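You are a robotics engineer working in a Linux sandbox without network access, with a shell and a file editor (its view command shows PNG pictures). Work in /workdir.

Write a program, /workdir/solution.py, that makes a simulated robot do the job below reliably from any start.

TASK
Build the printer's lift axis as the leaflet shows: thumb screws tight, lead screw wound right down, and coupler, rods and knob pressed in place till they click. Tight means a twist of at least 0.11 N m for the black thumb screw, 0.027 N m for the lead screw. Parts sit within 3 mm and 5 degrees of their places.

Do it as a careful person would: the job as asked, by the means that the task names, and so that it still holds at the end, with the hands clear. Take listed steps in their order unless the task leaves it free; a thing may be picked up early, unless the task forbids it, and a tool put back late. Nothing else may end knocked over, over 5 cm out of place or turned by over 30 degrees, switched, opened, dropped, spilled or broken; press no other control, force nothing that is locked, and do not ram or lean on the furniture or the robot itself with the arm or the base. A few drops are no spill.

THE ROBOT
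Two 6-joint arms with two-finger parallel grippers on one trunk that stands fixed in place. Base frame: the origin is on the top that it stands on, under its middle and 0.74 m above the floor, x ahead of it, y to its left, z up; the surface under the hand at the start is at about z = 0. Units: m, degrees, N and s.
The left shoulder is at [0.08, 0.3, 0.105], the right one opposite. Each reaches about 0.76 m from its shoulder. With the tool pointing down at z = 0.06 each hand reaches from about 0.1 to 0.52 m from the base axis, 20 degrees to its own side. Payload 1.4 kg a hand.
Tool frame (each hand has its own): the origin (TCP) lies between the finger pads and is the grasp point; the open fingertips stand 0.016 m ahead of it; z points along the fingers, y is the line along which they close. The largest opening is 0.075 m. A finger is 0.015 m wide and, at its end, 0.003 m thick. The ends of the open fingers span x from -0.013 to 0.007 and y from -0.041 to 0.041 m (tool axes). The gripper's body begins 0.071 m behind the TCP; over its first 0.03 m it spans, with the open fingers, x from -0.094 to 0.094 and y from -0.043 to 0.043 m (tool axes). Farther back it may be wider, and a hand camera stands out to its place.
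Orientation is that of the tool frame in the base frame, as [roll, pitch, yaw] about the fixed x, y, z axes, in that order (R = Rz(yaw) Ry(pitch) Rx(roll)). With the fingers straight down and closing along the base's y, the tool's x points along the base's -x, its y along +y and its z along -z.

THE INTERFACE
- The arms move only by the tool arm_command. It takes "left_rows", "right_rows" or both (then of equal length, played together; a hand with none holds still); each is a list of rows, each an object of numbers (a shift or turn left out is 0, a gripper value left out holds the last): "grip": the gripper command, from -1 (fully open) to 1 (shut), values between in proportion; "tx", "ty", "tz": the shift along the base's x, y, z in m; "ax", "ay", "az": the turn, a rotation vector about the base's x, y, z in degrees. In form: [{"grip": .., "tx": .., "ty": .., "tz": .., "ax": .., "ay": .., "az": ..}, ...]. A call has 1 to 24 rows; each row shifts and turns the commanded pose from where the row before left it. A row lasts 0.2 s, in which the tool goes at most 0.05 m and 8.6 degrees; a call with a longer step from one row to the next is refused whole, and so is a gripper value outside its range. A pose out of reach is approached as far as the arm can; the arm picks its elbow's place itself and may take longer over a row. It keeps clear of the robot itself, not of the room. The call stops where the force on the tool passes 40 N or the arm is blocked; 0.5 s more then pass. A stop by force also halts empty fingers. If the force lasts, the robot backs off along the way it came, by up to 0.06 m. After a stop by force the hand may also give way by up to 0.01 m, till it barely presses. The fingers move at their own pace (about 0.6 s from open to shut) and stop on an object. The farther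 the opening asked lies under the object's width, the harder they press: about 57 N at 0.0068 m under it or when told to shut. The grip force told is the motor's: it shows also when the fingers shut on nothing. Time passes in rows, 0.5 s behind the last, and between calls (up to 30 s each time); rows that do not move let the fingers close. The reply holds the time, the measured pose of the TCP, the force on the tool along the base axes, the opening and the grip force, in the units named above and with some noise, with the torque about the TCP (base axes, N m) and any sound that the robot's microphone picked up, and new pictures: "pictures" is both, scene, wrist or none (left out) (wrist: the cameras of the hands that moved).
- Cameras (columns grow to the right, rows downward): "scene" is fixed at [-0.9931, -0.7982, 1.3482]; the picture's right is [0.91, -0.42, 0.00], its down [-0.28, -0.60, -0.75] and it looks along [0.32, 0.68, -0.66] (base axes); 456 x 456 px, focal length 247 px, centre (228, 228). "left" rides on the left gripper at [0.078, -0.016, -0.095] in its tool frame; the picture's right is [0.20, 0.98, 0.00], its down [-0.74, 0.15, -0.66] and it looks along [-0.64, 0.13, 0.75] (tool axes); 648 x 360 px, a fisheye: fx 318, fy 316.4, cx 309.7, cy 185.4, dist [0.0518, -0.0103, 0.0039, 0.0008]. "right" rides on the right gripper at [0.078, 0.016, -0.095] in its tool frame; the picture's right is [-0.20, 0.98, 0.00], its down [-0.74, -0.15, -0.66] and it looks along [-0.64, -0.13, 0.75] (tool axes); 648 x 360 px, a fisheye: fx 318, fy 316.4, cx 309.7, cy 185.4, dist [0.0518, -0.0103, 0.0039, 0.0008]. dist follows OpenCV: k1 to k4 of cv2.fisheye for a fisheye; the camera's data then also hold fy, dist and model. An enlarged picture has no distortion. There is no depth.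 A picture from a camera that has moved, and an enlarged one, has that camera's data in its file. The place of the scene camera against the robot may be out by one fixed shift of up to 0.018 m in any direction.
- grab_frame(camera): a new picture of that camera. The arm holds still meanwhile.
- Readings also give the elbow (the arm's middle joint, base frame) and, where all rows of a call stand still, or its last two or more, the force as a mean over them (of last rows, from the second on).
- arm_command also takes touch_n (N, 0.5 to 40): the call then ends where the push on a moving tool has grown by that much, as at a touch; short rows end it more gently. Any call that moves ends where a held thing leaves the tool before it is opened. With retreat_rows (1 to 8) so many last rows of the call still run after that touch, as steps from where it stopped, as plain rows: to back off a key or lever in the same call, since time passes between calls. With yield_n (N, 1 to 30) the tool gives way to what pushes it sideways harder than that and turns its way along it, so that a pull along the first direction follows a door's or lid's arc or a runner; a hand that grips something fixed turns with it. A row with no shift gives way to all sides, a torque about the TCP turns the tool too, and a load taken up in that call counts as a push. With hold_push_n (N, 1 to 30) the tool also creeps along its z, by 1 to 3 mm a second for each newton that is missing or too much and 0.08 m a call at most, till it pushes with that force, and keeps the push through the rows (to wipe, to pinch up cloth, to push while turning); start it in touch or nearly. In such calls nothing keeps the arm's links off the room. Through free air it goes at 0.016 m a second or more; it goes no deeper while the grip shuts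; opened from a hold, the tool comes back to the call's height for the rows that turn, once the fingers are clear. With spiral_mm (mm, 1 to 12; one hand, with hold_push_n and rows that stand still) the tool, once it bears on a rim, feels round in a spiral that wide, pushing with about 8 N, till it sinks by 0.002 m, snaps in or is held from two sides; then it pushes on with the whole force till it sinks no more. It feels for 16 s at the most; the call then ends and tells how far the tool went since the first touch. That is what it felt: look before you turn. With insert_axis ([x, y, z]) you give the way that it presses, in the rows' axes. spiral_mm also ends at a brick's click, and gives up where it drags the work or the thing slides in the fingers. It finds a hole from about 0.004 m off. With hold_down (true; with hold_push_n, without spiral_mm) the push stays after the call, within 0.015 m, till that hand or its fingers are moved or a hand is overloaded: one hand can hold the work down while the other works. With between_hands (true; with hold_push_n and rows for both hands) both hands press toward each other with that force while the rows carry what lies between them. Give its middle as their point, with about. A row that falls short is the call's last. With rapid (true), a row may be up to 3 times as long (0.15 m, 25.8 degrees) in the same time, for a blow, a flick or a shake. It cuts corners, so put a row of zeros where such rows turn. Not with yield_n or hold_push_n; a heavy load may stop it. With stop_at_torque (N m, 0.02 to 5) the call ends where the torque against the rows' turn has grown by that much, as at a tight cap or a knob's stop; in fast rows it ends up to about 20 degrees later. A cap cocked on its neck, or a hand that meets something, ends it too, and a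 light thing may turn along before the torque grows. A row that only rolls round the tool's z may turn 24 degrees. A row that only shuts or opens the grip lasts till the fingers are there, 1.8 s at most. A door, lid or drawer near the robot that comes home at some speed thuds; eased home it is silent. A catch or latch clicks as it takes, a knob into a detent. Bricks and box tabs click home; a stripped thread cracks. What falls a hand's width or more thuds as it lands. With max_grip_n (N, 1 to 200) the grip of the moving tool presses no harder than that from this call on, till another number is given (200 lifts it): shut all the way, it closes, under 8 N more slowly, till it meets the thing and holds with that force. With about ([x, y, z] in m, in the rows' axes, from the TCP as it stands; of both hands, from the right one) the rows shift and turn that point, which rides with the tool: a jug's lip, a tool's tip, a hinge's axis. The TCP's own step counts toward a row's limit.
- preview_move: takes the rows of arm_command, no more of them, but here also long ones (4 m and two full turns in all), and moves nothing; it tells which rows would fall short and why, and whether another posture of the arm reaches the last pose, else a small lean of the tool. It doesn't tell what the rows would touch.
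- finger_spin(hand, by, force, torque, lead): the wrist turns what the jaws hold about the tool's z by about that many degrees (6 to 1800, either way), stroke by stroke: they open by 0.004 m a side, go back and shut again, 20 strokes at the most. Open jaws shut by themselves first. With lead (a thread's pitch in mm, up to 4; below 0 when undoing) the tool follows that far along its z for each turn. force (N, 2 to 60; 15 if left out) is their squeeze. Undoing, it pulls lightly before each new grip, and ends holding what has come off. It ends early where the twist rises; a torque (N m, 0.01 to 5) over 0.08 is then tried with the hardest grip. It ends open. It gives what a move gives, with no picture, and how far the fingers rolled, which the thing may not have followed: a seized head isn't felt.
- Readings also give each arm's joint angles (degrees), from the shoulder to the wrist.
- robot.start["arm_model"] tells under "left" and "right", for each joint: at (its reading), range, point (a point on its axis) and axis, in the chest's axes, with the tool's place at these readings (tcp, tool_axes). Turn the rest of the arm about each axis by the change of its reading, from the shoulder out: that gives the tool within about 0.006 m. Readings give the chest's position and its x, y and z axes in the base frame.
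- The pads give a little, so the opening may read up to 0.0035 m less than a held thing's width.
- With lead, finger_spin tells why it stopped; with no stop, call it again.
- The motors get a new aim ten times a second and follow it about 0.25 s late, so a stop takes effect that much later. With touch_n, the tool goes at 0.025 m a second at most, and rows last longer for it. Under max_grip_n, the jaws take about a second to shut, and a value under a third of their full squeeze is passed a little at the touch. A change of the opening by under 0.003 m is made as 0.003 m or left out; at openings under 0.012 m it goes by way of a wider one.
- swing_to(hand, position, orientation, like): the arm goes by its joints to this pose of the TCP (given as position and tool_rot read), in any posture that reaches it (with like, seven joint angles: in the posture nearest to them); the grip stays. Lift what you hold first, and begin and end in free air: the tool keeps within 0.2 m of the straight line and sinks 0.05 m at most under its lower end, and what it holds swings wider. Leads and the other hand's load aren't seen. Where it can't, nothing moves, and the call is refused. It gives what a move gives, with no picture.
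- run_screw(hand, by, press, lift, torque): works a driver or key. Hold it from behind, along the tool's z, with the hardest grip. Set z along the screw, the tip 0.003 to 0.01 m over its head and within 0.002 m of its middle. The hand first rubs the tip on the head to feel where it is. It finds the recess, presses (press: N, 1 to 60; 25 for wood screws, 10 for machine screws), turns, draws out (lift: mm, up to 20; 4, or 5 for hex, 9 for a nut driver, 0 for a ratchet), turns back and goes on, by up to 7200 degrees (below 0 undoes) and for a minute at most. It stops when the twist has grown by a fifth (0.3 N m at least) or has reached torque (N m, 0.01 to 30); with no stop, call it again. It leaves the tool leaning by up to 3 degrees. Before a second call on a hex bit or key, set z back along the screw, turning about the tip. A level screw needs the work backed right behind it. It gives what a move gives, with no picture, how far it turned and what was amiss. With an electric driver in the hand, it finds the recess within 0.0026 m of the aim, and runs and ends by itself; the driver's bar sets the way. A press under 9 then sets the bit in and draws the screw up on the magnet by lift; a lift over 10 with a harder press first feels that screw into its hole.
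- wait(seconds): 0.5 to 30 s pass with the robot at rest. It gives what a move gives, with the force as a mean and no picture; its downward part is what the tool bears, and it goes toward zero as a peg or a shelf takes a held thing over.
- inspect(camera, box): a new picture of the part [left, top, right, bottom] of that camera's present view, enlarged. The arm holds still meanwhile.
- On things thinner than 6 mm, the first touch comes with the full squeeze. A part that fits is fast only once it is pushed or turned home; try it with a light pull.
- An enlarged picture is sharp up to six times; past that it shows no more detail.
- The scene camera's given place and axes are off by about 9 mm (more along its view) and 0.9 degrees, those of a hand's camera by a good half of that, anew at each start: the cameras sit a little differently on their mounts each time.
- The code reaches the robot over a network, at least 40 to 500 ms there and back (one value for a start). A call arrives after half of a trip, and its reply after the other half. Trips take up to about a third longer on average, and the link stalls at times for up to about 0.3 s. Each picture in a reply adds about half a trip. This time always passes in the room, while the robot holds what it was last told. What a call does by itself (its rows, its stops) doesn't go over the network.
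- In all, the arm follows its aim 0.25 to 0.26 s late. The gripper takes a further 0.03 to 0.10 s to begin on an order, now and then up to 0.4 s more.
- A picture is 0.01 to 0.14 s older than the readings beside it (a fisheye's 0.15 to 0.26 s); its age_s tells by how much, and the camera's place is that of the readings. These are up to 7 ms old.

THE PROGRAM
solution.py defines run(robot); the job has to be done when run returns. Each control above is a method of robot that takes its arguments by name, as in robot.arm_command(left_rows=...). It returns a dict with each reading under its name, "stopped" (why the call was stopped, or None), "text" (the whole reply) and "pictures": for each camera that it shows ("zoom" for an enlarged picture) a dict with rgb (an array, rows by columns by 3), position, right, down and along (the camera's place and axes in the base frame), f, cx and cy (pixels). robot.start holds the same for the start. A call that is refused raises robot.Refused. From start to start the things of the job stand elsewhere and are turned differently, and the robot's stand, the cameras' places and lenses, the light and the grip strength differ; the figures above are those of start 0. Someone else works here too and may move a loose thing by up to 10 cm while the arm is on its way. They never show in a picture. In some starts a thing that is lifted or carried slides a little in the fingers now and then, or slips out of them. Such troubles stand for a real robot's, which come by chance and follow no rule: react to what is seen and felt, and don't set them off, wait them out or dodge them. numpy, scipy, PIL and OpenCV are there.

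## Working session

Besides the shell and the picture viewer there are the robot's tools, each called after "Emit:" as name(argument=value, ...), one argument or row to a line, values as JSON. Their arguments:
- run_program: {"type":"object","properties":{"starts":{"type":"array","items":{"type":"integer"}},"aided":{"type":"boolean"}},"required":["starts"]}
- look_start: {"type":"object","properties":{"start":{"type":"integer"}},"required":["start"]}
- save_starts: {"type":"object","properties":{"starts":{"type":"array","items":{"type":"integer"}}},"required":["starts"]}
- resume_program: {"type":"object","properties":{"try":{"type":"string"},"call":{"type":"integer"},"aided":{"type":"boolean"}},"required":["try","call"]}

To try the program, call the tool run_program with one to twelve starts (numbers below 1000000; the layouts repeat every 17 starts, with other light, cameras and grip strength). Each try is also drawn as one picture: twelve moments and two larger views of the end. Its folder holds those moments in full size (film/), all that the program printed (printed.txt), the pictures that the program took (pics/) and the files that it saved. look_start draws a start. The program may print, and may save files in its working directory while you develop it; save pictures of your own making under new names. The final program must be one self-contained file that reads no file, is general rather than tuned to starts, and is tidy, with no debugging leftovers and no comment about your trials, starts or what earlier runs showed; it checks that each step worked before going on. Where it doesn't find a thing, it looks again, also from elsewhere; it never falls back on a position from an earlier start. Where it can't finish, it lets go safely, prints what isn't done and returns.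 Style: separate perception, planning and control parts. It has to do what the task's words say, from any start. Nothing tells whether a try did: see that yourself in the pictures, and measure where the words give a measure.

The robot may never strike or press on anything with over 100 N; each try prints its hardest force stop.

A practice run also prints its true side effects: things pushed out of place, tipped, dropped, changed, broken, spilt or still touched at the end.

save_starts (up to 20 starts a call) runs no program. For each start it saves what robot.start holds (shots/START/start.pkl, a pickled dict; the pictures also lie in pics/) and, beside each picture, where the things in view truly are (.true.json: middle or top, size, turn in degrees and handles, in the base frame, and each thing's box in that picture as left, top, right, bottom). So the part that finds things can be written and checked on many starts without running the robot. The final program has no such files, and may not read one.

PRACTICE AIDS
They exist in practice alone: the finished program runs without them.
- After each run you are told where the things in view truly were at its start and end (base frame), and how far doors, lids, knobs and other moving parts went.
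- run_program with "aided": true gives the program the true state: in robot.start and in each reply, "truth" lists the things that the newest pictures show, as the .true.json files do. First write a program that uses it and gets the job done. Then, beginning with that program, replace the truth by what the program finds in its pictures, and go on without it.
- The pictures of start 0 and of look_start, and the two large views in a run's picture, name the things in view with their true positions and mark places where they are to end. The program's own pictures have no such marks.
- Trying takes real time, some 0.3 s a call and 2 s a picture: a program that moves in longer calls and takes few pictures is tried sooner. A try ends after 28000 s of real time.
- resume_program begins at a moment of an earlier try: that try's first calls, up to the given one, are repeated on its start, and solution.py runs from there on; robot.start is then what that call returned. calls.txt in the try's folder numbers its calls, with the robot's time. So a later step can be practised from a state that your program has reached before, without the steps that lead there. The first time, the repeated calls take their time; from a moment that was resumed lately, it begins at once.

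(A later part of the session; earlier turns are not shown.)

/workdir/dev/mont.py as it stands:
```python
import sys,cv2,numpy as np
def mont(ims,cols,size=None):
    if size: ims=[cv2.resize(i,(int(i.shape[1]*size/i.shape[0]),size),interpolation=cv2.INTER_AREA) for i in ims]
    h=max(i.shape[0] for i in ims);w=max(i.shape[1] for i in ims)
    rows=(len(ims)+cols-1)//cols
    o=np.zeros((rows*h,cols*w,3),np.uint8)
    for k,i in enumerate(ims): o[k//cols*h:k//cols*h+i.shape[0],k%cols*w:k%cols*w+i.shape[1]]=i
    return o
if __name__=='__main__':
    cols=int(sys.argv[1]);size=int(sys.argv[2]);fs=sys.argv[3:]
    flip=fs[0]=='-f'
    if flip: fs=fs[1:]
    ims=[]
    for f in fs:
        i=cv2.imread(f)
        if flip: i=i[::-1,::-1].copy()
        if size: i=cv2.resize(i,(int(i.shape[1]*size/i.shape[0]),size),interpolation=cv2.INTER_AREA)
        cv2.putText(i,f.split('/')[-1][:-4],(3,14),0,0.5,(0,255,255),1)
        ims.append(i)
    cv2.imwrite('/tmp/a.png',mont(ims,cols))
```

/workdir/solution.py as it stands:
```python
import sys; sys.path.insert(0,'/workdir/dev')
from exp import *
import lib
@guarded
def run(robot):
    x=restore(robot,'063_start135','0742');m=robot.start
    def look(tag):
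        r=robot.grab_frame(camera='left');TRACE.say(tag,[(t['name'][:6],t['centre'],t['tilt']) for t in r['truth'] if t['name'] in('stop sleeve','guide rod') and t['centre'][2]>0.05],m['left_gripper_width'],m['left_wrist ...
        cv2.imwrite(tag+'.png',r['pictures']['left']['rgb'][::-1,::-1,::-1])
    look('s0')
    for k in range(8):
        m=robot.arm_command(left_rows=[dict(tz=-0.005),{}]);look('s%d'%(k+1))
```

View /tmp/a.png

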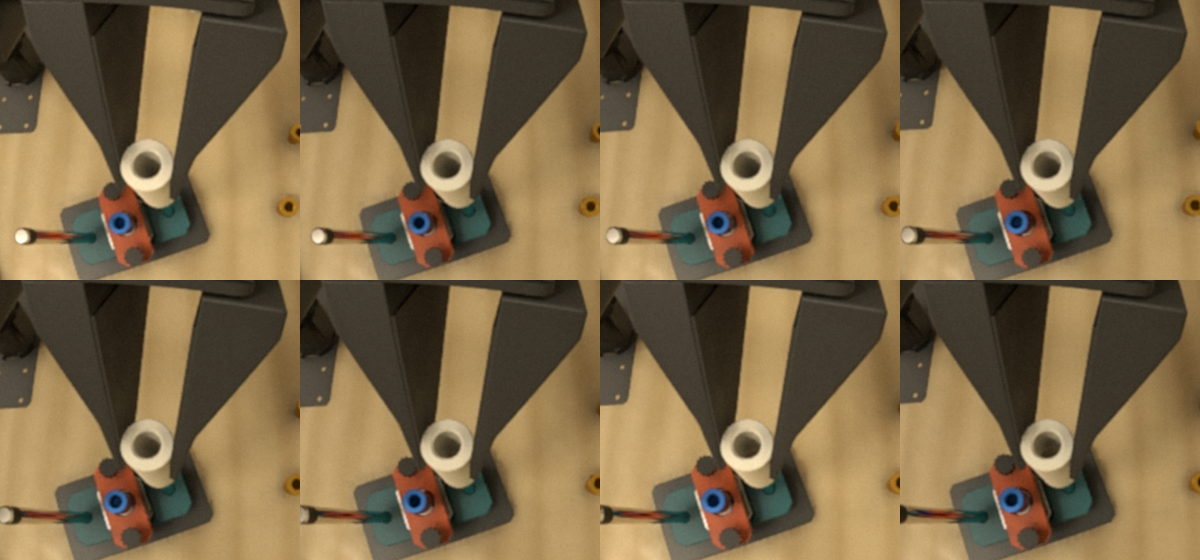

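```bash
cd /workdir/dev; sed -i 's/range(8)/range(0)/; s/    look(.s0.)/    look("s0");TRACE.say(m["text"]);m=robot.wait(seconds=1);look("s1");cv2.imwrite("s2.png",robot.inspect(camera="left",box=[200,60,420,280])["pictures"]["zoom"]["rgb"][::-1,::-1,::-1])/' /workdir/solution.py
```

```text
(no output)
```

Emit:
resume_program(
  try="063_start135",
  call=775,
  aided=true,
)

```text
start 135: the program ran to its end; ended at 1255 s after 4 calls; force stops 0; side effects: la sleeve0 is still touched; la rod1 does not stay where it was left; la strap does not stay where it was left; la sleeve0 does not stay where it was left; la motor does not stay where it was left; la screw1 does not stay where it was left; picture: runs/067_start135/film.png
truly, at the start (base frame, m): axis foot middle [0.219, 0.089, 0.023], turned -162.0 degrees; motor strap middle [0.352, 0.25, 0.004], turned -70.0 degrees; stop sleeve middle [0.327, -0.09, 0.03], turned -162.0 degrees; brass bushing middle [0.385, 0.102, 0.012], turned -127.0 degrees; stop sleeve middle [0.301, 0.378, 0.03], turned -69.0 degrees; brass bushing middle [0.407, 0.184, 0.012], turned -72.0 degrees; lift carriage middle [0.323, -0.183, 0.01], turned -24.0 degrees; top block middle [0.205, -0.094, 0.009], turned 109.0 degrees; black thumb screw middle [0.455, -0.169, 0.009], turned -60.0 degrees; guide rod middle [0.412, -0.036, 0.09], turned 90.0 degrees; black thumb screw middle [0.446, -0.259, 0.009], turned -146.0 degrees; guide rod middle [0.412, -0.078, 0.09], turned 90.0 degrees; shaft coupler middle [0.279, 0.23, 0.01], turned 37.0 degrees; lead screw middle [0.412, -0.12, 0.073], turned 90.0 degrees; jog knob middle [0.456, 0.167, 0.009], turned -62.0 degrees; filament drive wheel middle [0.38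, 0.472, 0.009], turned 90.0 degrees
truly, at the end (base frame, m): axis foot middle [0.222, 0.082, 0.031], turned -161.0 degrees; lift motor middle [0.223, 0.078, 0.045], turned 109.0 degrees; motor strap middle [0.223, 0.076, 0.057], turned -161.0 degrees; stop sleeve middle [0.271, 0.064, 0.175], turned 112.0 degrees; brass bushing middle [0.385, 0.102, 0.012], turned -127.0 degrees; brass bushing middle [0.407, 0.184, 0.012], turned -72.0 degrees; lift carriage middle [0.323, -0.183, 0.01], turned -24.0 degrees; top block middle [0.205, -0.094, 0.009], turned 109.0 degrees; guide rod middle [0.266, 0.081, 0.099], turned -146.0 degrees; guide rod middle [0.187, 0.054, 0.099], turned 124.0 degrees; lead screw middle [0.412, -0.12, 0.073], turned 90.0 degrees; jog knob middle [0.456, 0.167, 0.009], turned -62.0 degrees; leaflet middle [0.6, 0.081, 0.133], turned -92.0 degrees
```

```bash
cd /workdir/dev; cat ../runs/067_start135/log.txt | cut -c1-260 | head -14; python3 - <<'E'
from lib import *
cv2.imwrite('/tmp/a.png',mont([cv2.imread('/workdir/runs/067_start135/s%d.png'%k) for k in (0,2)],2,None))
E
```

```text
[742 1189] s0 [('stop s', [0.271, 0.065, 0.176], 13), ('guide ', [0.266, 0.081, 0.099], 13), ('guide ', [0.187, 0.054, 0.099], 13)] 0.0215 [0.0, 4.6, 30.4] [0.2573, 0.0563, 0.1975]
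[742 1189] clock: 1253.2
left_position: [0.2573, 0.0563, 0.1975]
left_tool_rot: [-164.1, -50.3, -111.9]
left_wrist_force: [0.0, 4.6, 30.4]
left_moment: [0.1, 1.31, 0.23]
left_gripper_width: 0.0215
left_gripper_force: 59.0
left_joint angles: [22.2, -16.0, 0.0, 125.6, 46.1, 42.4, 108.7]
left_elbow: [0.0111, 0.3199, 0.359]
right_position: [0.2006, -0.4347, 0.2363]
right_tool_rot: [-177.1, 28.8, 140.5]
right_wrist_force: [0.7, -0.3, 0.3]
right_moment: [0.0, -0.02, 0.02]
```

View /tmp/a.png

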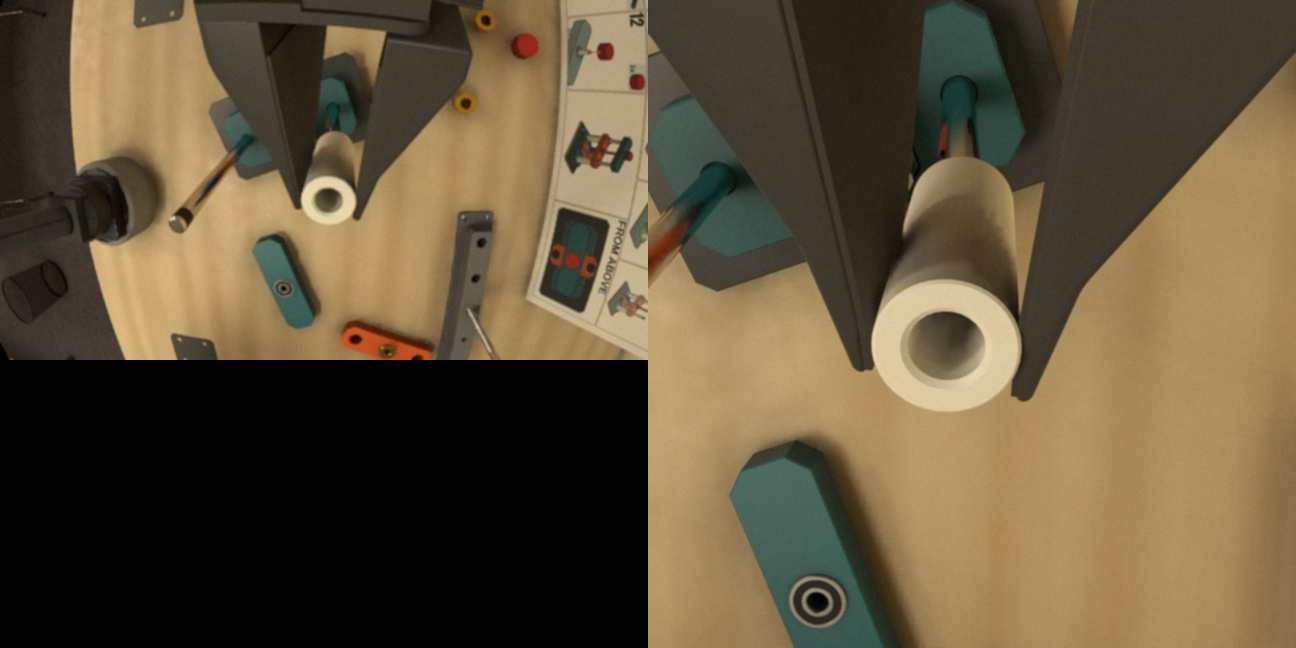

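```bash
cd /workdir/dev; wc -l src/*; cat src/j_find.py src/j_job.py
```

```text
   131 src/a_geometry.py
   118 src/b_shapes.py
   175 src/b_tparts.py
   177 src/c_robot.py
   266 src/d_edges.py
   176 src/e_belief.py
   429 src/f_eyes.py
   149 src/f_map.py
   218 src/g_plan.py
   449 src/g_tgrasp.py
   211 src/h_control.py
   467 src/i_skills.py
   330 src/j_find.py
   285 src/j_job.py
  3581 total


# The parts that lie loose on the table, the larger ones first, and where the stand has a hole to fit each of the others.
LOOSE = ('carriage', 'top block', 'strap', 'motor', 'knob', 'coupler', 'bushing 1', 'bushing 2', 'sleeve 1', 'sleeve 2')
RACKED = {'rod 1': seat_at(84, 0, 5), 'rod 2': seat_at(42, 0, 5), 'lead screw': seat_at(0, 0, 5),
          'screw 1': seat_at(-42, 0, 9.8), 'screw 2': seat_at(-84, 0, 9.8)}
LOOSE_IN_HOLE = spread([0.4, 0.4, 0.6], [1.3, 1.3, 0.01])
SEATED_DOUBTS = [spread(0.01, 0.01), spread([1.5, 1.5, 8], [3, 3, 4])]


class Finder:
    """Finds the parts: roughly in wide pictures from several places, then exactly in a close one."""

    def __init__(self, hands):
        self.hands, self.link, self.belief, self.eyes, self.planner = hands, hands.link, hands.belief, hands.eyes, hands.planner
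        self.sightings, self.shots, self.glances, self.table = {hand: [] for hand in HANDS}, [], [], None
        self.disturbed, self.rolling, self.table_ends = set(), {}, (-np.inf, np.inf)

    def survey(self):
        """Learns the arms' errors and roughly what stands where, and finds the stand and its parts."""
        for hand in HANDS:
            self.hands.rise(hand)
        self.shots = self.look_round()
        if 'foot' not in self.belief.local:
            self.shots += self.look_round(-12)
        if 'foot' not in self.belief.local:
            raise Setback('the foot is not to be seen')
        for hand in HANDS:
            self.calibrate(hand, 4)
        self.table = TableMap(self.belief, self.shots, known=['foot'])
        for name in ('stand', *LOOSE):
            for pose in self.candidates(self.table, name)[:1]:
                self.belief.put(name, 'base', pose, spread(5, 5))
        self.map_clutter()
        for hand in HANDS:
            self.calibrate(hand, 8)
        self.table = TableMap(self.belief, self.shots, known=['foot'])
        self.table_ends = self.table.ends()
        self.pin_down(['stand'])
        self.empty_stand()
        self.seek(RACKED)

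    def take_stock(self):
        """Finds the loose parts exactly, and maps what else stands on the table."""
        self.pin_down(LOOSE)
        self.seek(SEATS)
        if not set(SEATS) <= set(self.belief.local):
            self.shots = self.look_round()
            self.table = TableMap(self.belief, self.shots, known=['foot'])
            self.seek(SEATS)
        self.map_clutter()
        TRACE('survey', shots=self.shots)
        self.shots, self.table = [], None

    def pin_down(self, names):
        """Looks closely at those of some parts that are roughly known, from left to right."""
        for name in sorted(set(names) & set(self.belief.parts()), key=lambda name: -self.belief.pose(name)[1, 3]):
            self.find_among(name, self.candidates(self.table, name, self.belief.pose(name)[:3, 3]))

    def seek(self, names):
        """Looks for those of some parts that are not yet known."""
        for name in names:
            if name not in self.belief.local:
                self.find_among(name, self.candidates(self.table, name))

    def map_clutter(self):
        """Takes all but the known parts as clutter, and the room above the stand too till its long parts are known."""
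        self.planner.clutter = [Clutter(TableMap(self.belief, self.shots, known=self.belief.parts()))]
        self.thin_clutter(self.glances)
        if 'stand' in self.belief.local and not any(is_long(name) for name in self.belief.parts()):
            self.planner.clutter.append(Block(self.belief.pose('stand'), (0.11, 0.022, 0.18)))

    def thin_clutter(self, shots):
        """Drops what has left its place since it was mapped."""
        if shots:
            self.planner.clutter[0].thin(TableMap(self.belief, shots, known=self.belief.parts()))

    def look_over(self, spot):
        """Wide pictures of the table round a spot, from three places."""
        tried = []
        hands = (self.view_of(spot, tried, (0.28, 0.33, 0.4), (50, 62, 74)) for _ in range(3))
        return [self.eyes.shot(hand) for hand in hands if hand]

    def look_round(self, turned=0):
        """Wide pictures of the whole table from high above it."""
        shots = []
        for hand in HANDS[::-1]:
            self.hands.park(OTHER[hand])
            if not self.sightings[hand]:
                self.eyes.measure_fingers(hand)
            for posture in SURVEY_POSTURES:
                self.hands.assume(hand, posture + [turned, 0, 0, 0, 0, 0])
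                shots.append(self.eyes.shot(hand))
                if len(self.sightings[hand]) < 8:
                    self.sight_foot(hand, shots[-1].view)
        return shots

    def sight_foot(self, hand, view=None):
        if self.sightings[hand]:
            seen = self.eyes.measure(hand, 'foot', least_support=0.55)
        else:
            seen = self.eyes.spot_foot(hand, view or self.eyes.wide(hand))
        if seen:
            self.sightings[hand].append(self.belief.true_joints(hand))

    def calibrate(self, hand, count):
        """Looks at the foot from postures unlike those so far, till it has been seen so often."""
        target, tried = apply(self.belief.pose('foot'), 0.02 * Z), list(self.sightings[hand])
        while len(self.sightings[hand]) < count and len(tried) < count + 6:
            self.hands.park(OTHER[hand])
            q, cost = self.planner.lookouts(hand, target, (0.2, 0.26, 0.32, 0.39, 0.46), (40, 52, 64, 76), berth=0.0295)
            if not self.hands.take_post(hand, q, cost - (cdist(q, tried).min(1) / 25 if tried else 0)):
                break
            tried.append(self.belief.true_joints(hand))
            self.sight_foot(hand)

    def rests(self, name):
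        """The ways a part may lie: one with flat sides lies as it was laid out till it has gone missing."""
        return resting_poses(name)[:1 if symmetry_of(name) and name not in self.disturbed else None]

    def candidates(self, table, name, near=None, least_merit=0.22):
        """Poses at which the map suggests a part and nothing else is known; parts lie near their kit's foot or stand."""
        racked = name in RACKED and 'stand' in self.belief.local
        if near is None:
            near = (self.belief.pose('stand') @ RACKED[name] if racked else self.belief.pose('foot'))[:3, 3]
        blocks, found = TRUNK + self.belief.blocks(name), []
        for merit, pose in table.candidates(name, self.rests(name), least_merit):
            heart = apply(pose, heart_of(name))
            room = min(block.distance(np.array([[*heart[:2], block.pose[2, 3]]]))[0] for block in blocks)
            if room > 0.004 and self.table_ends[0] < heart[1] < self.table_ends[1]:
                found.append(((1.5 if racked else 0.5) * norm(heart - near) - merit, pose))
        return [pose for _, pose in sorted(found, key=lambda candidate: candidate[0])]

    def find_among(self, name, poses):
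        """Looks closely at the likeliest of some poses, each from up to two places; true when the part is found."""
        for pose in poses[:3]:
            heart, tried = apply(pose, heart_of(name)), []
            for _ in range(2):
                self.belief.put(name, 'base', pose, spread(5, 5))
                hand = self.view_of(heart, tried, (0.17, 0.21, 0.26, 0.32) if reach_of(name) < 0.1 else (0.28, 0.34))
                if hand and (self.recognise(hand, name, pose) or self.glance(hand, name, heart)):
                    return True
        self.belief.forget(name)
        return False

    def recognise(self, hand, name, pose):
        """Makes sure of a part that is thought to lie at about this pose in a camera's view."""
        yaw = yaw_of(pose) if symmetry_of(name) and lean_of(pose) < 1 else 0.0
        self.belief.put(name, 'base', on_table(*apply(pose, heart_of(name))[:2], yaw), spread([5, 5, 0.3], 0.05))
        before = self.belief.snapshot()
        if self.eyes.identify(hand, name, self.rests(name), 0.72 if kind_of(name) == 'screw' else 0.55):
            self.note_rolling(hand, name)
            if not (name == 'coupler' or is_long(name)) or self.tell_ends(name):
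                return True
        else:
            self.belief.go_back(before)
        self.belief.forget(name)
        return False

    def note_rolling(self, hand, name):
        """Looks twice at a part that can roll, and notes its speed if it does."""
        self.rolling.pop(name, None)
        places, times = [], []
        for pause in (0.5, 2.5) if can_roll(name, self.belief.pose(name)) else ():
            self.link.call('wait', seconds=pause)
            if self.eyes.track([hand], name, resting_doubts(name, self.belief.pose(name))[1:]):
                places.append(apply(self.belief.pose(name), heart_of(name)) * [1, 1, 0])
                times.append(self.link.clock())
        TRACE('roll', name=name, way=np.diff(places, axis=0) * 1e3 if places else None, took=np.diff(times))
        if len(places) == 2 and norm(places[1] - places[0]) > 0.001:
            self.rolling[name] = (places[1] - places[0]) / (times[1] - times[0]), times[1]

    def anticipate(self, name):
        """Takes a rolling part to lie where it will be when a hand gets to it."""
        if name in self.rolling:
            speed, seen = self.rolling.pop(name)
            pose = moved(self.belief.pose(name), speed * min(90, self.link.clock() + 15 - seen))
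            self.belief.put(name, 'base', pose, resting_doubts(name, pose)[1])

    def glance(self, hand, name, near):
        """Looks round a spot for a part that has rolled or been pushed away from it."""
        self.glances = [*self.glances[-5:], self.eyes.shot(hand)]
        table = TableMap(self.belief, self.glances[-1:], known=self.belief.parts())
        poses = [pose for pose in self.candidates(table, name, near, 0.4) if 0.008 < norm(apply(pose, heart_of(name)) - near) < 0.2]
        return any(self.recognise(hand, name, pose) for pose in poses[:2])

    def tell_ends(self, name):
        """Tells a part's ends apart by its bores, band or thread; true once that is done."""
        tried = []
        for _ in range(3):
            pose = self.belief.pose(name)
            views = ((0.22, 0.27, 0.33), (42, 54, 66)) if is_long(name) else ((0.15, 0.19, 0.24, 0.3), (22, 32, 42, 54, 70), pose[:3, 2])
            hand = self.view_of(apply(pose, heart_of(name)), tried, *views)
            if hand and self.eyes.track([hand], name, resting_doubts(name, pose)):
                as_thought = self.eyes.ends_as_thought(hand, name)
                if as_thought is False:
                    self.belief.reframe(name, end_for_end(name))
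                if as_thought is not None:
                    return True
        return False

    def view_of(self, target, tried, distances, elevations=(42, 54, 66), along=None):
        """Points the handier camera at a spot from a place not yet tried; gives its hand."""
        for hand in sorted(HANDS, key=lambda hand: norm(target - shoulder(hand))):
            self.hands.park(OTHER[hand])
            q, cost = self.planner.lookouts(hand, target, distances, elevations, tried=tried, along=along)
            if self.hands.take_post(hand, q, cost):
                tried.append(self.belief.pose(camera_of(hand))[:3, 3])
                return hand
        return None

    def empty_stand(self):
        """Finds which parts stand in the stand's holes."""
        if 'stand' not in self.belief.local:
            return
        tried, unsure = [], list(RACKED)
        for _ in range(3):
            hand = self.view_of(apply(self.belief.pose('stand'), 0.1 * Z), tried, (0.28, 0.33, 0.38), (26, 34, 42),
                                self.belief.pose('stand')[:3, 1])
            stand = hand and self.belief.relative(camera_of(hand), 'stand')[0]
            view = hand and self.eyes.close(hand, apply(stand, list(itertools.product((-0.115, 0.115), (-0.025, 0.025), (0, 0.18)))))
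            if not view or not self.eyes.measure(hand, 'stand', view):
                continue
            if len(unsure) == len(RACKED):
                self.eyes.orient_stand(hand, view, [RACKED['rod 1'], RACKED['rod 2']])
            for name in list(unsure):
                self.belief.put(name, 'stand', RACKED[name], LOOSE_IN_HOLE)
                seen = self.eyes.measure(hand, name, view)
                if not seen:
                    self.belief.forget(name)
                if seen or seen is False and kind_of(name) == 'screw':
                    unsure.remove(name)
            if not unsure:
                break

    def sight(self, name, doubts=None):
        """Looks at a part where it should be, from up to three places; gives the hand that saw it, or None."""
        tried, denied = [], 0
        distances = (0.17, 0.21, 0.26, 0.32) if reach_of(name) < 0.08 else (0.26, 0.32, 0.38)
        while len(tried) < 3 and denied < 2:
            pose = self.belief.pose(name)
            hand = self.view_of(apply(pose, heart_of(name)), tried, distances, (22, 34, 46, 58))
            if not hand:
                break
            if self.belief.parent[name] != 'base':
                self.eyes.track([hand], self.belief.parent[name], resting_doubts('foot', np.eye(4)))
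            seen = self.eyes.track([hand], name, doubts or resting_doubts(name, pose))
            if seen:
                return hand
            denied += seen is False
        return None

    def gauge(self, name, cameras):
        """Measures how high the lead screw stands by the end of its thread; true once that is done."""
        tried = []
        for attempt in range(4):
            if attempt:
                cameras = [self.view_of(apply(self.belief.pose(name), THREAD_END * Z), tried, (0.18, 0.23, 0.29), (12, 22, 34))]
            for hand in filter(None, cameras):
                rise = self.eyes.thread_rise(hand, name, -0.016, 0.04) if self.eyes.measure(hand, name) else None
                if rise is not None:
                    self.belief.reframe(name, shift(z=rise))
                    return True
        return False

    def refind(self, name):
        """Finds a part that was missed: where it was, with what it stands in, or elsewhere."""
        parent = self.belief.parent.get(name)
        if parent in ('foot', 'stand') and not self.sight(parent):
            self.search(parent)
        if parent != 'base':
            found = parent and self.sight(name, SEATED_DOUBTS if parent == 'foot' else None)
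        elif apply(self.belief.pose(name), corners_of(shape_of(name)))[:, 2].min() > 0.008:
            found = False
        else:
            found = self.chase(name) if can_roll(name, self.belief.pose(name)) else self.sight(name)
< truncated lines 293-314 >
...rget(part)
        try:
            self.scour(name, apply(last, heart_of(name)) * [1, 1, 0], tallest)
        finally:
            if name in ('foot', 'stand'):
                if name not in self.belief.local:
                    self.belief.put(name, 'base', last, resting_doubts(name, last)[1])
                self.belief.reframe(name, turn(Z, 180 * (self.belief.pose(name)[:3, 0] @ last[:3, 0] < 0)))
            for rider, pose in riders.items():
                self.belief.put(rider, name, pose, LOOSE_IN_HOLE)

    def scour(self, name, last, height):
        """Searches round the place where a part was last, then the whole table; the arms stay above its height."""
        clutter = self.planner.clutter
        try:
            for everywhere in (False, False, True) if last is not None else (True,):
                keep_off = [] if last is None else [Block(shift(*last), (*[0.12 + reach_of(name)] * 2, height), True)]
                if everywhere:
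                    self.planner.clutter = clutter + keep_off + [Block(shift(0.3, 0, 0), (1, 1, 0.065))]
                    shots = self.look_round()
                else:
                    self.planner.clutter = clutter + keep_off
                    shots = self.look_over(last)
                self.planner.clutter = clutter + keep_off * (height > 0.07)
                poses = self.candidates(TableMap(self.belief, shots, known=self.belief.parts()), name, last) if shots else []
                taken = lambda pose: clutter[0].distance(apply(pose, heart_of(name))[None] * [1, 1, 0])[0] <= 0
                if self.find_among(name, [pose for pose in poses if last is None or not taken(pose)]):
                    if last is None:
                        clutter[0].erase(blocks_of(name, self.belief.pose(name)), 0.02)
                    return
        finally:
            self.planner.clutter = clutter
        raise Setback(f'the {name} is not to be found')


# ======================================================================================
# The job
# ======================================================================================

TRIES = 14
MISHAPS = (Setback, ArithmeticError, LookupError, ValueError)


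class Job:
    """The steps of the leaflet, each checked and tried again after a setback."""

    def __init__(self, robot):
        self.belief = Belief()
        self.link = Link(robot, self.belief)
        self.eyes, self.planner = Eyes(self.link, self.belief), Planner(self.link, self.belief)
        self.hands = Hands(self.link, self.belief, self.eyes, self.planner)
        self.finder = Finder(self.hands)
        self.cameras, self.clicked, self.lost = [], set(), []
        self.steps = [('survey the table', self.finder.survey), ('catch what rolls from the stand', self.catch_rolling),
                      ('find the loose parts', self.finder.take_stock), ('catch what rolls', self.catch_rolling),
                      ('turn the foot into reach', self.ready_foot)]
        for name in SEATS:
            self.steps.append((f'fit the {name}', self.fit, name))
            if name == 'screw 2':
                self.steps += [('run screw 1 in', self.tighten, 'screw 1', 1), ('tighten screw 2', self.tighten, 'screw 2', 3),
                               ('tighten screw 1', self.tighten, 'screw 1', 3)]
            if name == 'bushing 2':
                self.steps.append(('seat the bushings', self.seat_bushings, 'bushing 1', 'bushing 2'))
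            if name == 'lead screw':
                self.steps.append(('wind the lead screw down', self.wind_down, name))

    def run(self):
        try:
            while self.steps:
                TRACE('step', title=self.steps[0][0], job=self)
                self.persist(*self.steps[0][1:])
                self.steps.pop(0)
            print('The lift axis is built.')
        except MISHAPS as mishap:
            print(f'Stopped, as {mishap}. Not done:', ', '.join(step[0] for step in self.steps))
        self.withdraw()

    # ---- Setbacks

    def persist(self, action, *arguments):
        mishap, self.belief.unlucky = None, {hand: [] for hand in HANDS}
        for attempt in range(TRIES):
            try:
                if mishap:
                    self.recover(mishap, attempt)
                return action(*arguments)
            except MISHAPS as new:
                mishap = new
                TRACE('mishap', error=new)
                for hand in HANDS:
                    self.belief.unlucky[hand].append(self.belief.true_joints(hand))
        raise mishap

    def recover(self, mishap, attempt):
        """Finds what has been dropped or moved, and sets a part down whose grasp does not serve."""
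        for hand in HANDS:
            self.hands.arms[hand].find_aim()
            name = self.hands.dropped(hand)
            if name:
                self.note_fall(name)
                self.hands.open_to(hand, self.hands.hold[hand].width + SPARE_TO_LEAVE)
        for hand in HANDS:
            self.free_long_part(hand)
        if isinstance(mishap, Missing):
            self.lost.append(mishap.name)
        while self.lost:
            self.finder.refind(self.lost[0])
            self.lost = [name for name in self.lost if name != self.lost[0]]
        if isinstance(mishap, BadGrasp) or attempt % 3 == 0:
            for hand in HANDS:
                self.set_down(hand)

    def free_long_part(self, hand):
        """A long part may slide far without leaving the fingers; if it has slid into a hole, it is let go there."""
        name = self.belief.held_by(hand)
        if name and is_long(name):
            self.hands.review(hand, name)
            seat = self.planner.hole_under(name)
            TRACE('review', name=name, pinch=apply(inverse(self.belief.local[name]), PINCH), tilt=180 - lean_of(self.belief.local[name]), at=self.belief.pose(name)[:3, 3], hole=seat and seat.parent)
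            if seat:
                Fitting(self.hands, hand, name, seat, in_place=True).release()

    def note_fall(self, name):
        """A part that slips out right above its seat is first looked for there."""
        self.lost.append(name)
        if name in SEATS:
            seat, pose = SEATS[name], self.belief.relative('foot', name)[0]
            if norm((pose - seat.pose)[:2, 3]) < 0.006:
                self.belief.put(name, 'foot', moved(seat.pose, seat.rest * Z), spread([0.7, 0.7, 2], 1))

    def set_down(self, hand):
        name = self.belief.held_by(hand)
        if name:
            seat = self.planner.boldly(self.planner.refuge, hand, name, self.hands.hold[hand])
            if seat is None:
                raise Setback(f'there is no place to set the {name} down')
            self.put(hand, name, seat)

    def withdraw(self):
        """Empties the hands and takes them clear of the work."""
        for action, hand in itertools.product((self.set_down, self.hands.park), HANDS):
            try:
                self.hands.arms[hand].find_aim()
                self.hands.dropped(hand)
                action(hand)
            except MISHAPS as mishap:
                print(f'The {hand} hand is not clear, as {mishap}.')

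    # ---- Steps

    def catch_rolling(self):
        """Brings the parts that roll to rest, first the one that is farthest from the shoulders."""
        if self.finder.rolling and self.finder.shots:
            self.finder.map_clutter()
        away = {name: min(norm(self.belief.pose(name)[:3, 3] - shoulder(hand)) for hand in HANDS) for name in self.finder.rolling}
        for name in sorted(away, key=away.get, reverse=True):
            self.persist(self.bring_to_rest, name)

    def bring_to_rest(self, name):
        if self.belief.parent[name] in HANDS:
            return self.set_down(self.belief.parent[name])
        self.finder.anticipate(name)
        move = self.planner.boldly(self.planner.removal, name)
        TRACE('move', name=name, hand=move and move.hand, cost=move and move.cost, at=self.belief.pose(name)[:3, 3], relay=move and move.seat.pose[:3, 3].round(3).tolist())
        if move:
            self.hands.take(name, move)
            self.put(move.hand, name, move.seat)

    def ready_foot(self):
        """Shifts and turns the foot a little where the hands could not reach all seats."""
        hand = self.belief.parent['foot']
        if hand in HANDS:
            self.set_down(hand)
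        if not self.finder.sight('foot'):
            raise Missing('foot')
        for hand in HANDS:
            self.finder.calibrate(hand, 8)
        site, takes = self.planner.foot_site(), self.planner.takes('foot', self.belief.pose('foot'), hold_of('foot'))
        move = site is not None and self.planner.direct('foot', takes, Seat(site, parent='base'))
        TRACE('site', site=site is not None and (site[:2, 3].round(3), round(yaw_of(site))), move=move and move.cost)
        if move:
            self.hands.take('foot', move)
            self.put(move.hand, 'foot', move.seat)
            if not self.finder.sight('foot'):
                raise Missing('foot')

    def fit(self, name):
        seat = SEATS[name]
        if name not in self.belief.local:
            raise Missing(name)
        if not self.sits(name):
            self.clicked.discard(name)
            self.put(self.fetch(name), name, seat)
            self.check(name)
        if seat.push and name not in self.clicked:
            self.work_on(name)
            self.check(name)
            if name not in self.clicked:
                raise Setback(f'the {name} does not click')

    def sits(self, name):
        """Whether a part lies on its seat as it should before it is pressed or wound."""
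        if self.belief.parent[name] != 'foot':
            return False
        off, angle = self.planner.misfit(name)
        loose = name not in self.clicked and SEATS[name].rest > 0
        return norm(off[:2]) < 0.003 + 0.004 * loose and -0.004 < off[2] < 0.003 + SEATS[name].rest * loose and angle < 4 + 3 * loose

    def check(self, name):
        seen = (kind_of(name) == 'bushing' and self.has_sunk(name) or self.eyes.track(self.cameras, name, SEATED_DOUBTS)
                or self.finder.sight(name, SEATED_DOUBTS))
        TRACE('check', name=name, seen=seen, off=self.planner.misfit(name)[0] * 1e3, angle=self.planner.misfit(name)[1])
        if not seen:
            raise Missing(name)
        if name == 'coupler' and name not in self.clicked:
            self.finder.tell_ends(name)
        if not self.sits(name):
            raise Setback(f'the {name} does not sit in its place')

    def has_sunk(self, name):
        """Whether a part is seen right down in its seat."""
        before = self.belief.snapshot()
        self.belief.put(name, 'foot', SEATS[name].pose, spread(0.8, [1, 1, 0.01]))
        if self.eyes.track(self.cameras, name, SEATED_DOUBTS[:1]):
            return True
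        self.belief.go_back(before)
        return False

    def fetch(self, name):
        """Gets a part into a hand that can bring it to its seat; gives that hand."""
        for _ in range(4):
            if self.belief.parent[name] in HANDS:
                return self.belief.parent[name]
            self.finder.anticipate(name)
            move = self.planner.boldly(self.planner.handier, name)
            part, move = (name, move) if move else self.planner.clearing(name) or (name, None)
            if move is None:
                for near in (name, 'foot'):
                    self.finder.thin_clutter(self.finder.look_over(self.belief.pose(near)[:3, 3] * [1, 1, 0]))
                raise Missing(name)
            TRACE('move', name=part, hand=move.hand, cost=move.cost, tilt=180 - lean_of(move.grasp), pinch=apply(move.grasp, PINCH), relay=move.seat is not SEATS[name] and move.seat.pose[:3, 3].round(3).tolist())
            neighbours = self.planner.neighbours(part, self.belief.pose(part))
            self.hands.take(part, move)
            if move.seat is not SEATS[name]:
                self.put(move.hand, part, move.seat)
                self.mind(other for other in neighbours if other != name)
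        raise Setback(f'the {name} does not come into a good grasp')

    def mind(self, names):
        """Sees to those of some parts that may have been set rolling."""
        for name in names:
            if can_roll(name, self.belief.pose(name)):
                self.finder.refind(name)
        self.catch_rolling()

    def put(self, hand, name, seat):
        fitting = Fitting(self.hands, hand, name, seat)
        fitting.arrive()
        fitting.lower()
        self.finish(fitting)

    def work_on(self, name):
        """Takes hold of a part on its seat, to press or stir it."""
        move = self.planner.boldly(self.planner.pressing, name, SEATS[name])
        if move is None:
            raise Setback(f'no hand can take hold of the {name}')
        TRACE('pressing', name=name, hand=move.hand, cost=move.cost, tilt=180 - lean_of(move.grasp), pinch=apply(move.grasp, PINCH))
        self.hands.grasp(name, move)
        self.finish(Fitting(self.hands, move.hand, name, SEATS[name], in_place=True), stir=not SEATS[name].push)

    def finish(self, fitting, stir=False):
        try:
            if stir:
                fitting.stir()
            if fitting.seat.push:
                fitting.press()
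        finally:
            if fitting.seat.push and fitting.clicked():
                self.clicked.add(fitting.name)
            self.cameras = fitting.cameras
            fitting.release()

    def tighten(self, name, stops):
        self.fit(name)
        with Winding(self.hands, name) as winding:
            winding.till_stopped(stops)
        self.cameras = winding.cameras
        self.belief.loosen(name, spread([0.1, 0.1, 1.5], 0.1))
        self.check(name)
        if winding.height() > 0.003:
            raise Setback(f'the {name} has stopped short of the strap')

    def seat_bushings(self, *names):
        """A bushing that has come to lie on the rim of its hole drops in when the carriage is stirred."""
        for _ in range(3):
            for name in names:
                self.fit(name)
            if all(self.planner.misfit(name)[0][2] < 0.003 for name in names):
                return
            self.work_on('carriage')
            for name in names:
                self.check(name)
        raise Setback('a bushing does not drop into the carriage')

    def wind_down(self, name):
        self.fit(name)
        allowed = 0.003 if self.planner.misfit(name)[0][2] < 0.003 else 0.0012
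        with Winding(self.hands, name) as winding:
            winding.till_slipping()
        if not self.finder.gauge(name, winding.cameras[::-1]):
            raise Setback(f'the thread of the {name} is not to be seen')
        if winding.height() > allowed:
            raise Setback(f'the {name} has stopped short of its place')
        self.belief.put(name, 'foot', SEATS[name].pose, spread(0.3, 0.1))


def run(robot):
    Job(robot).run()
```

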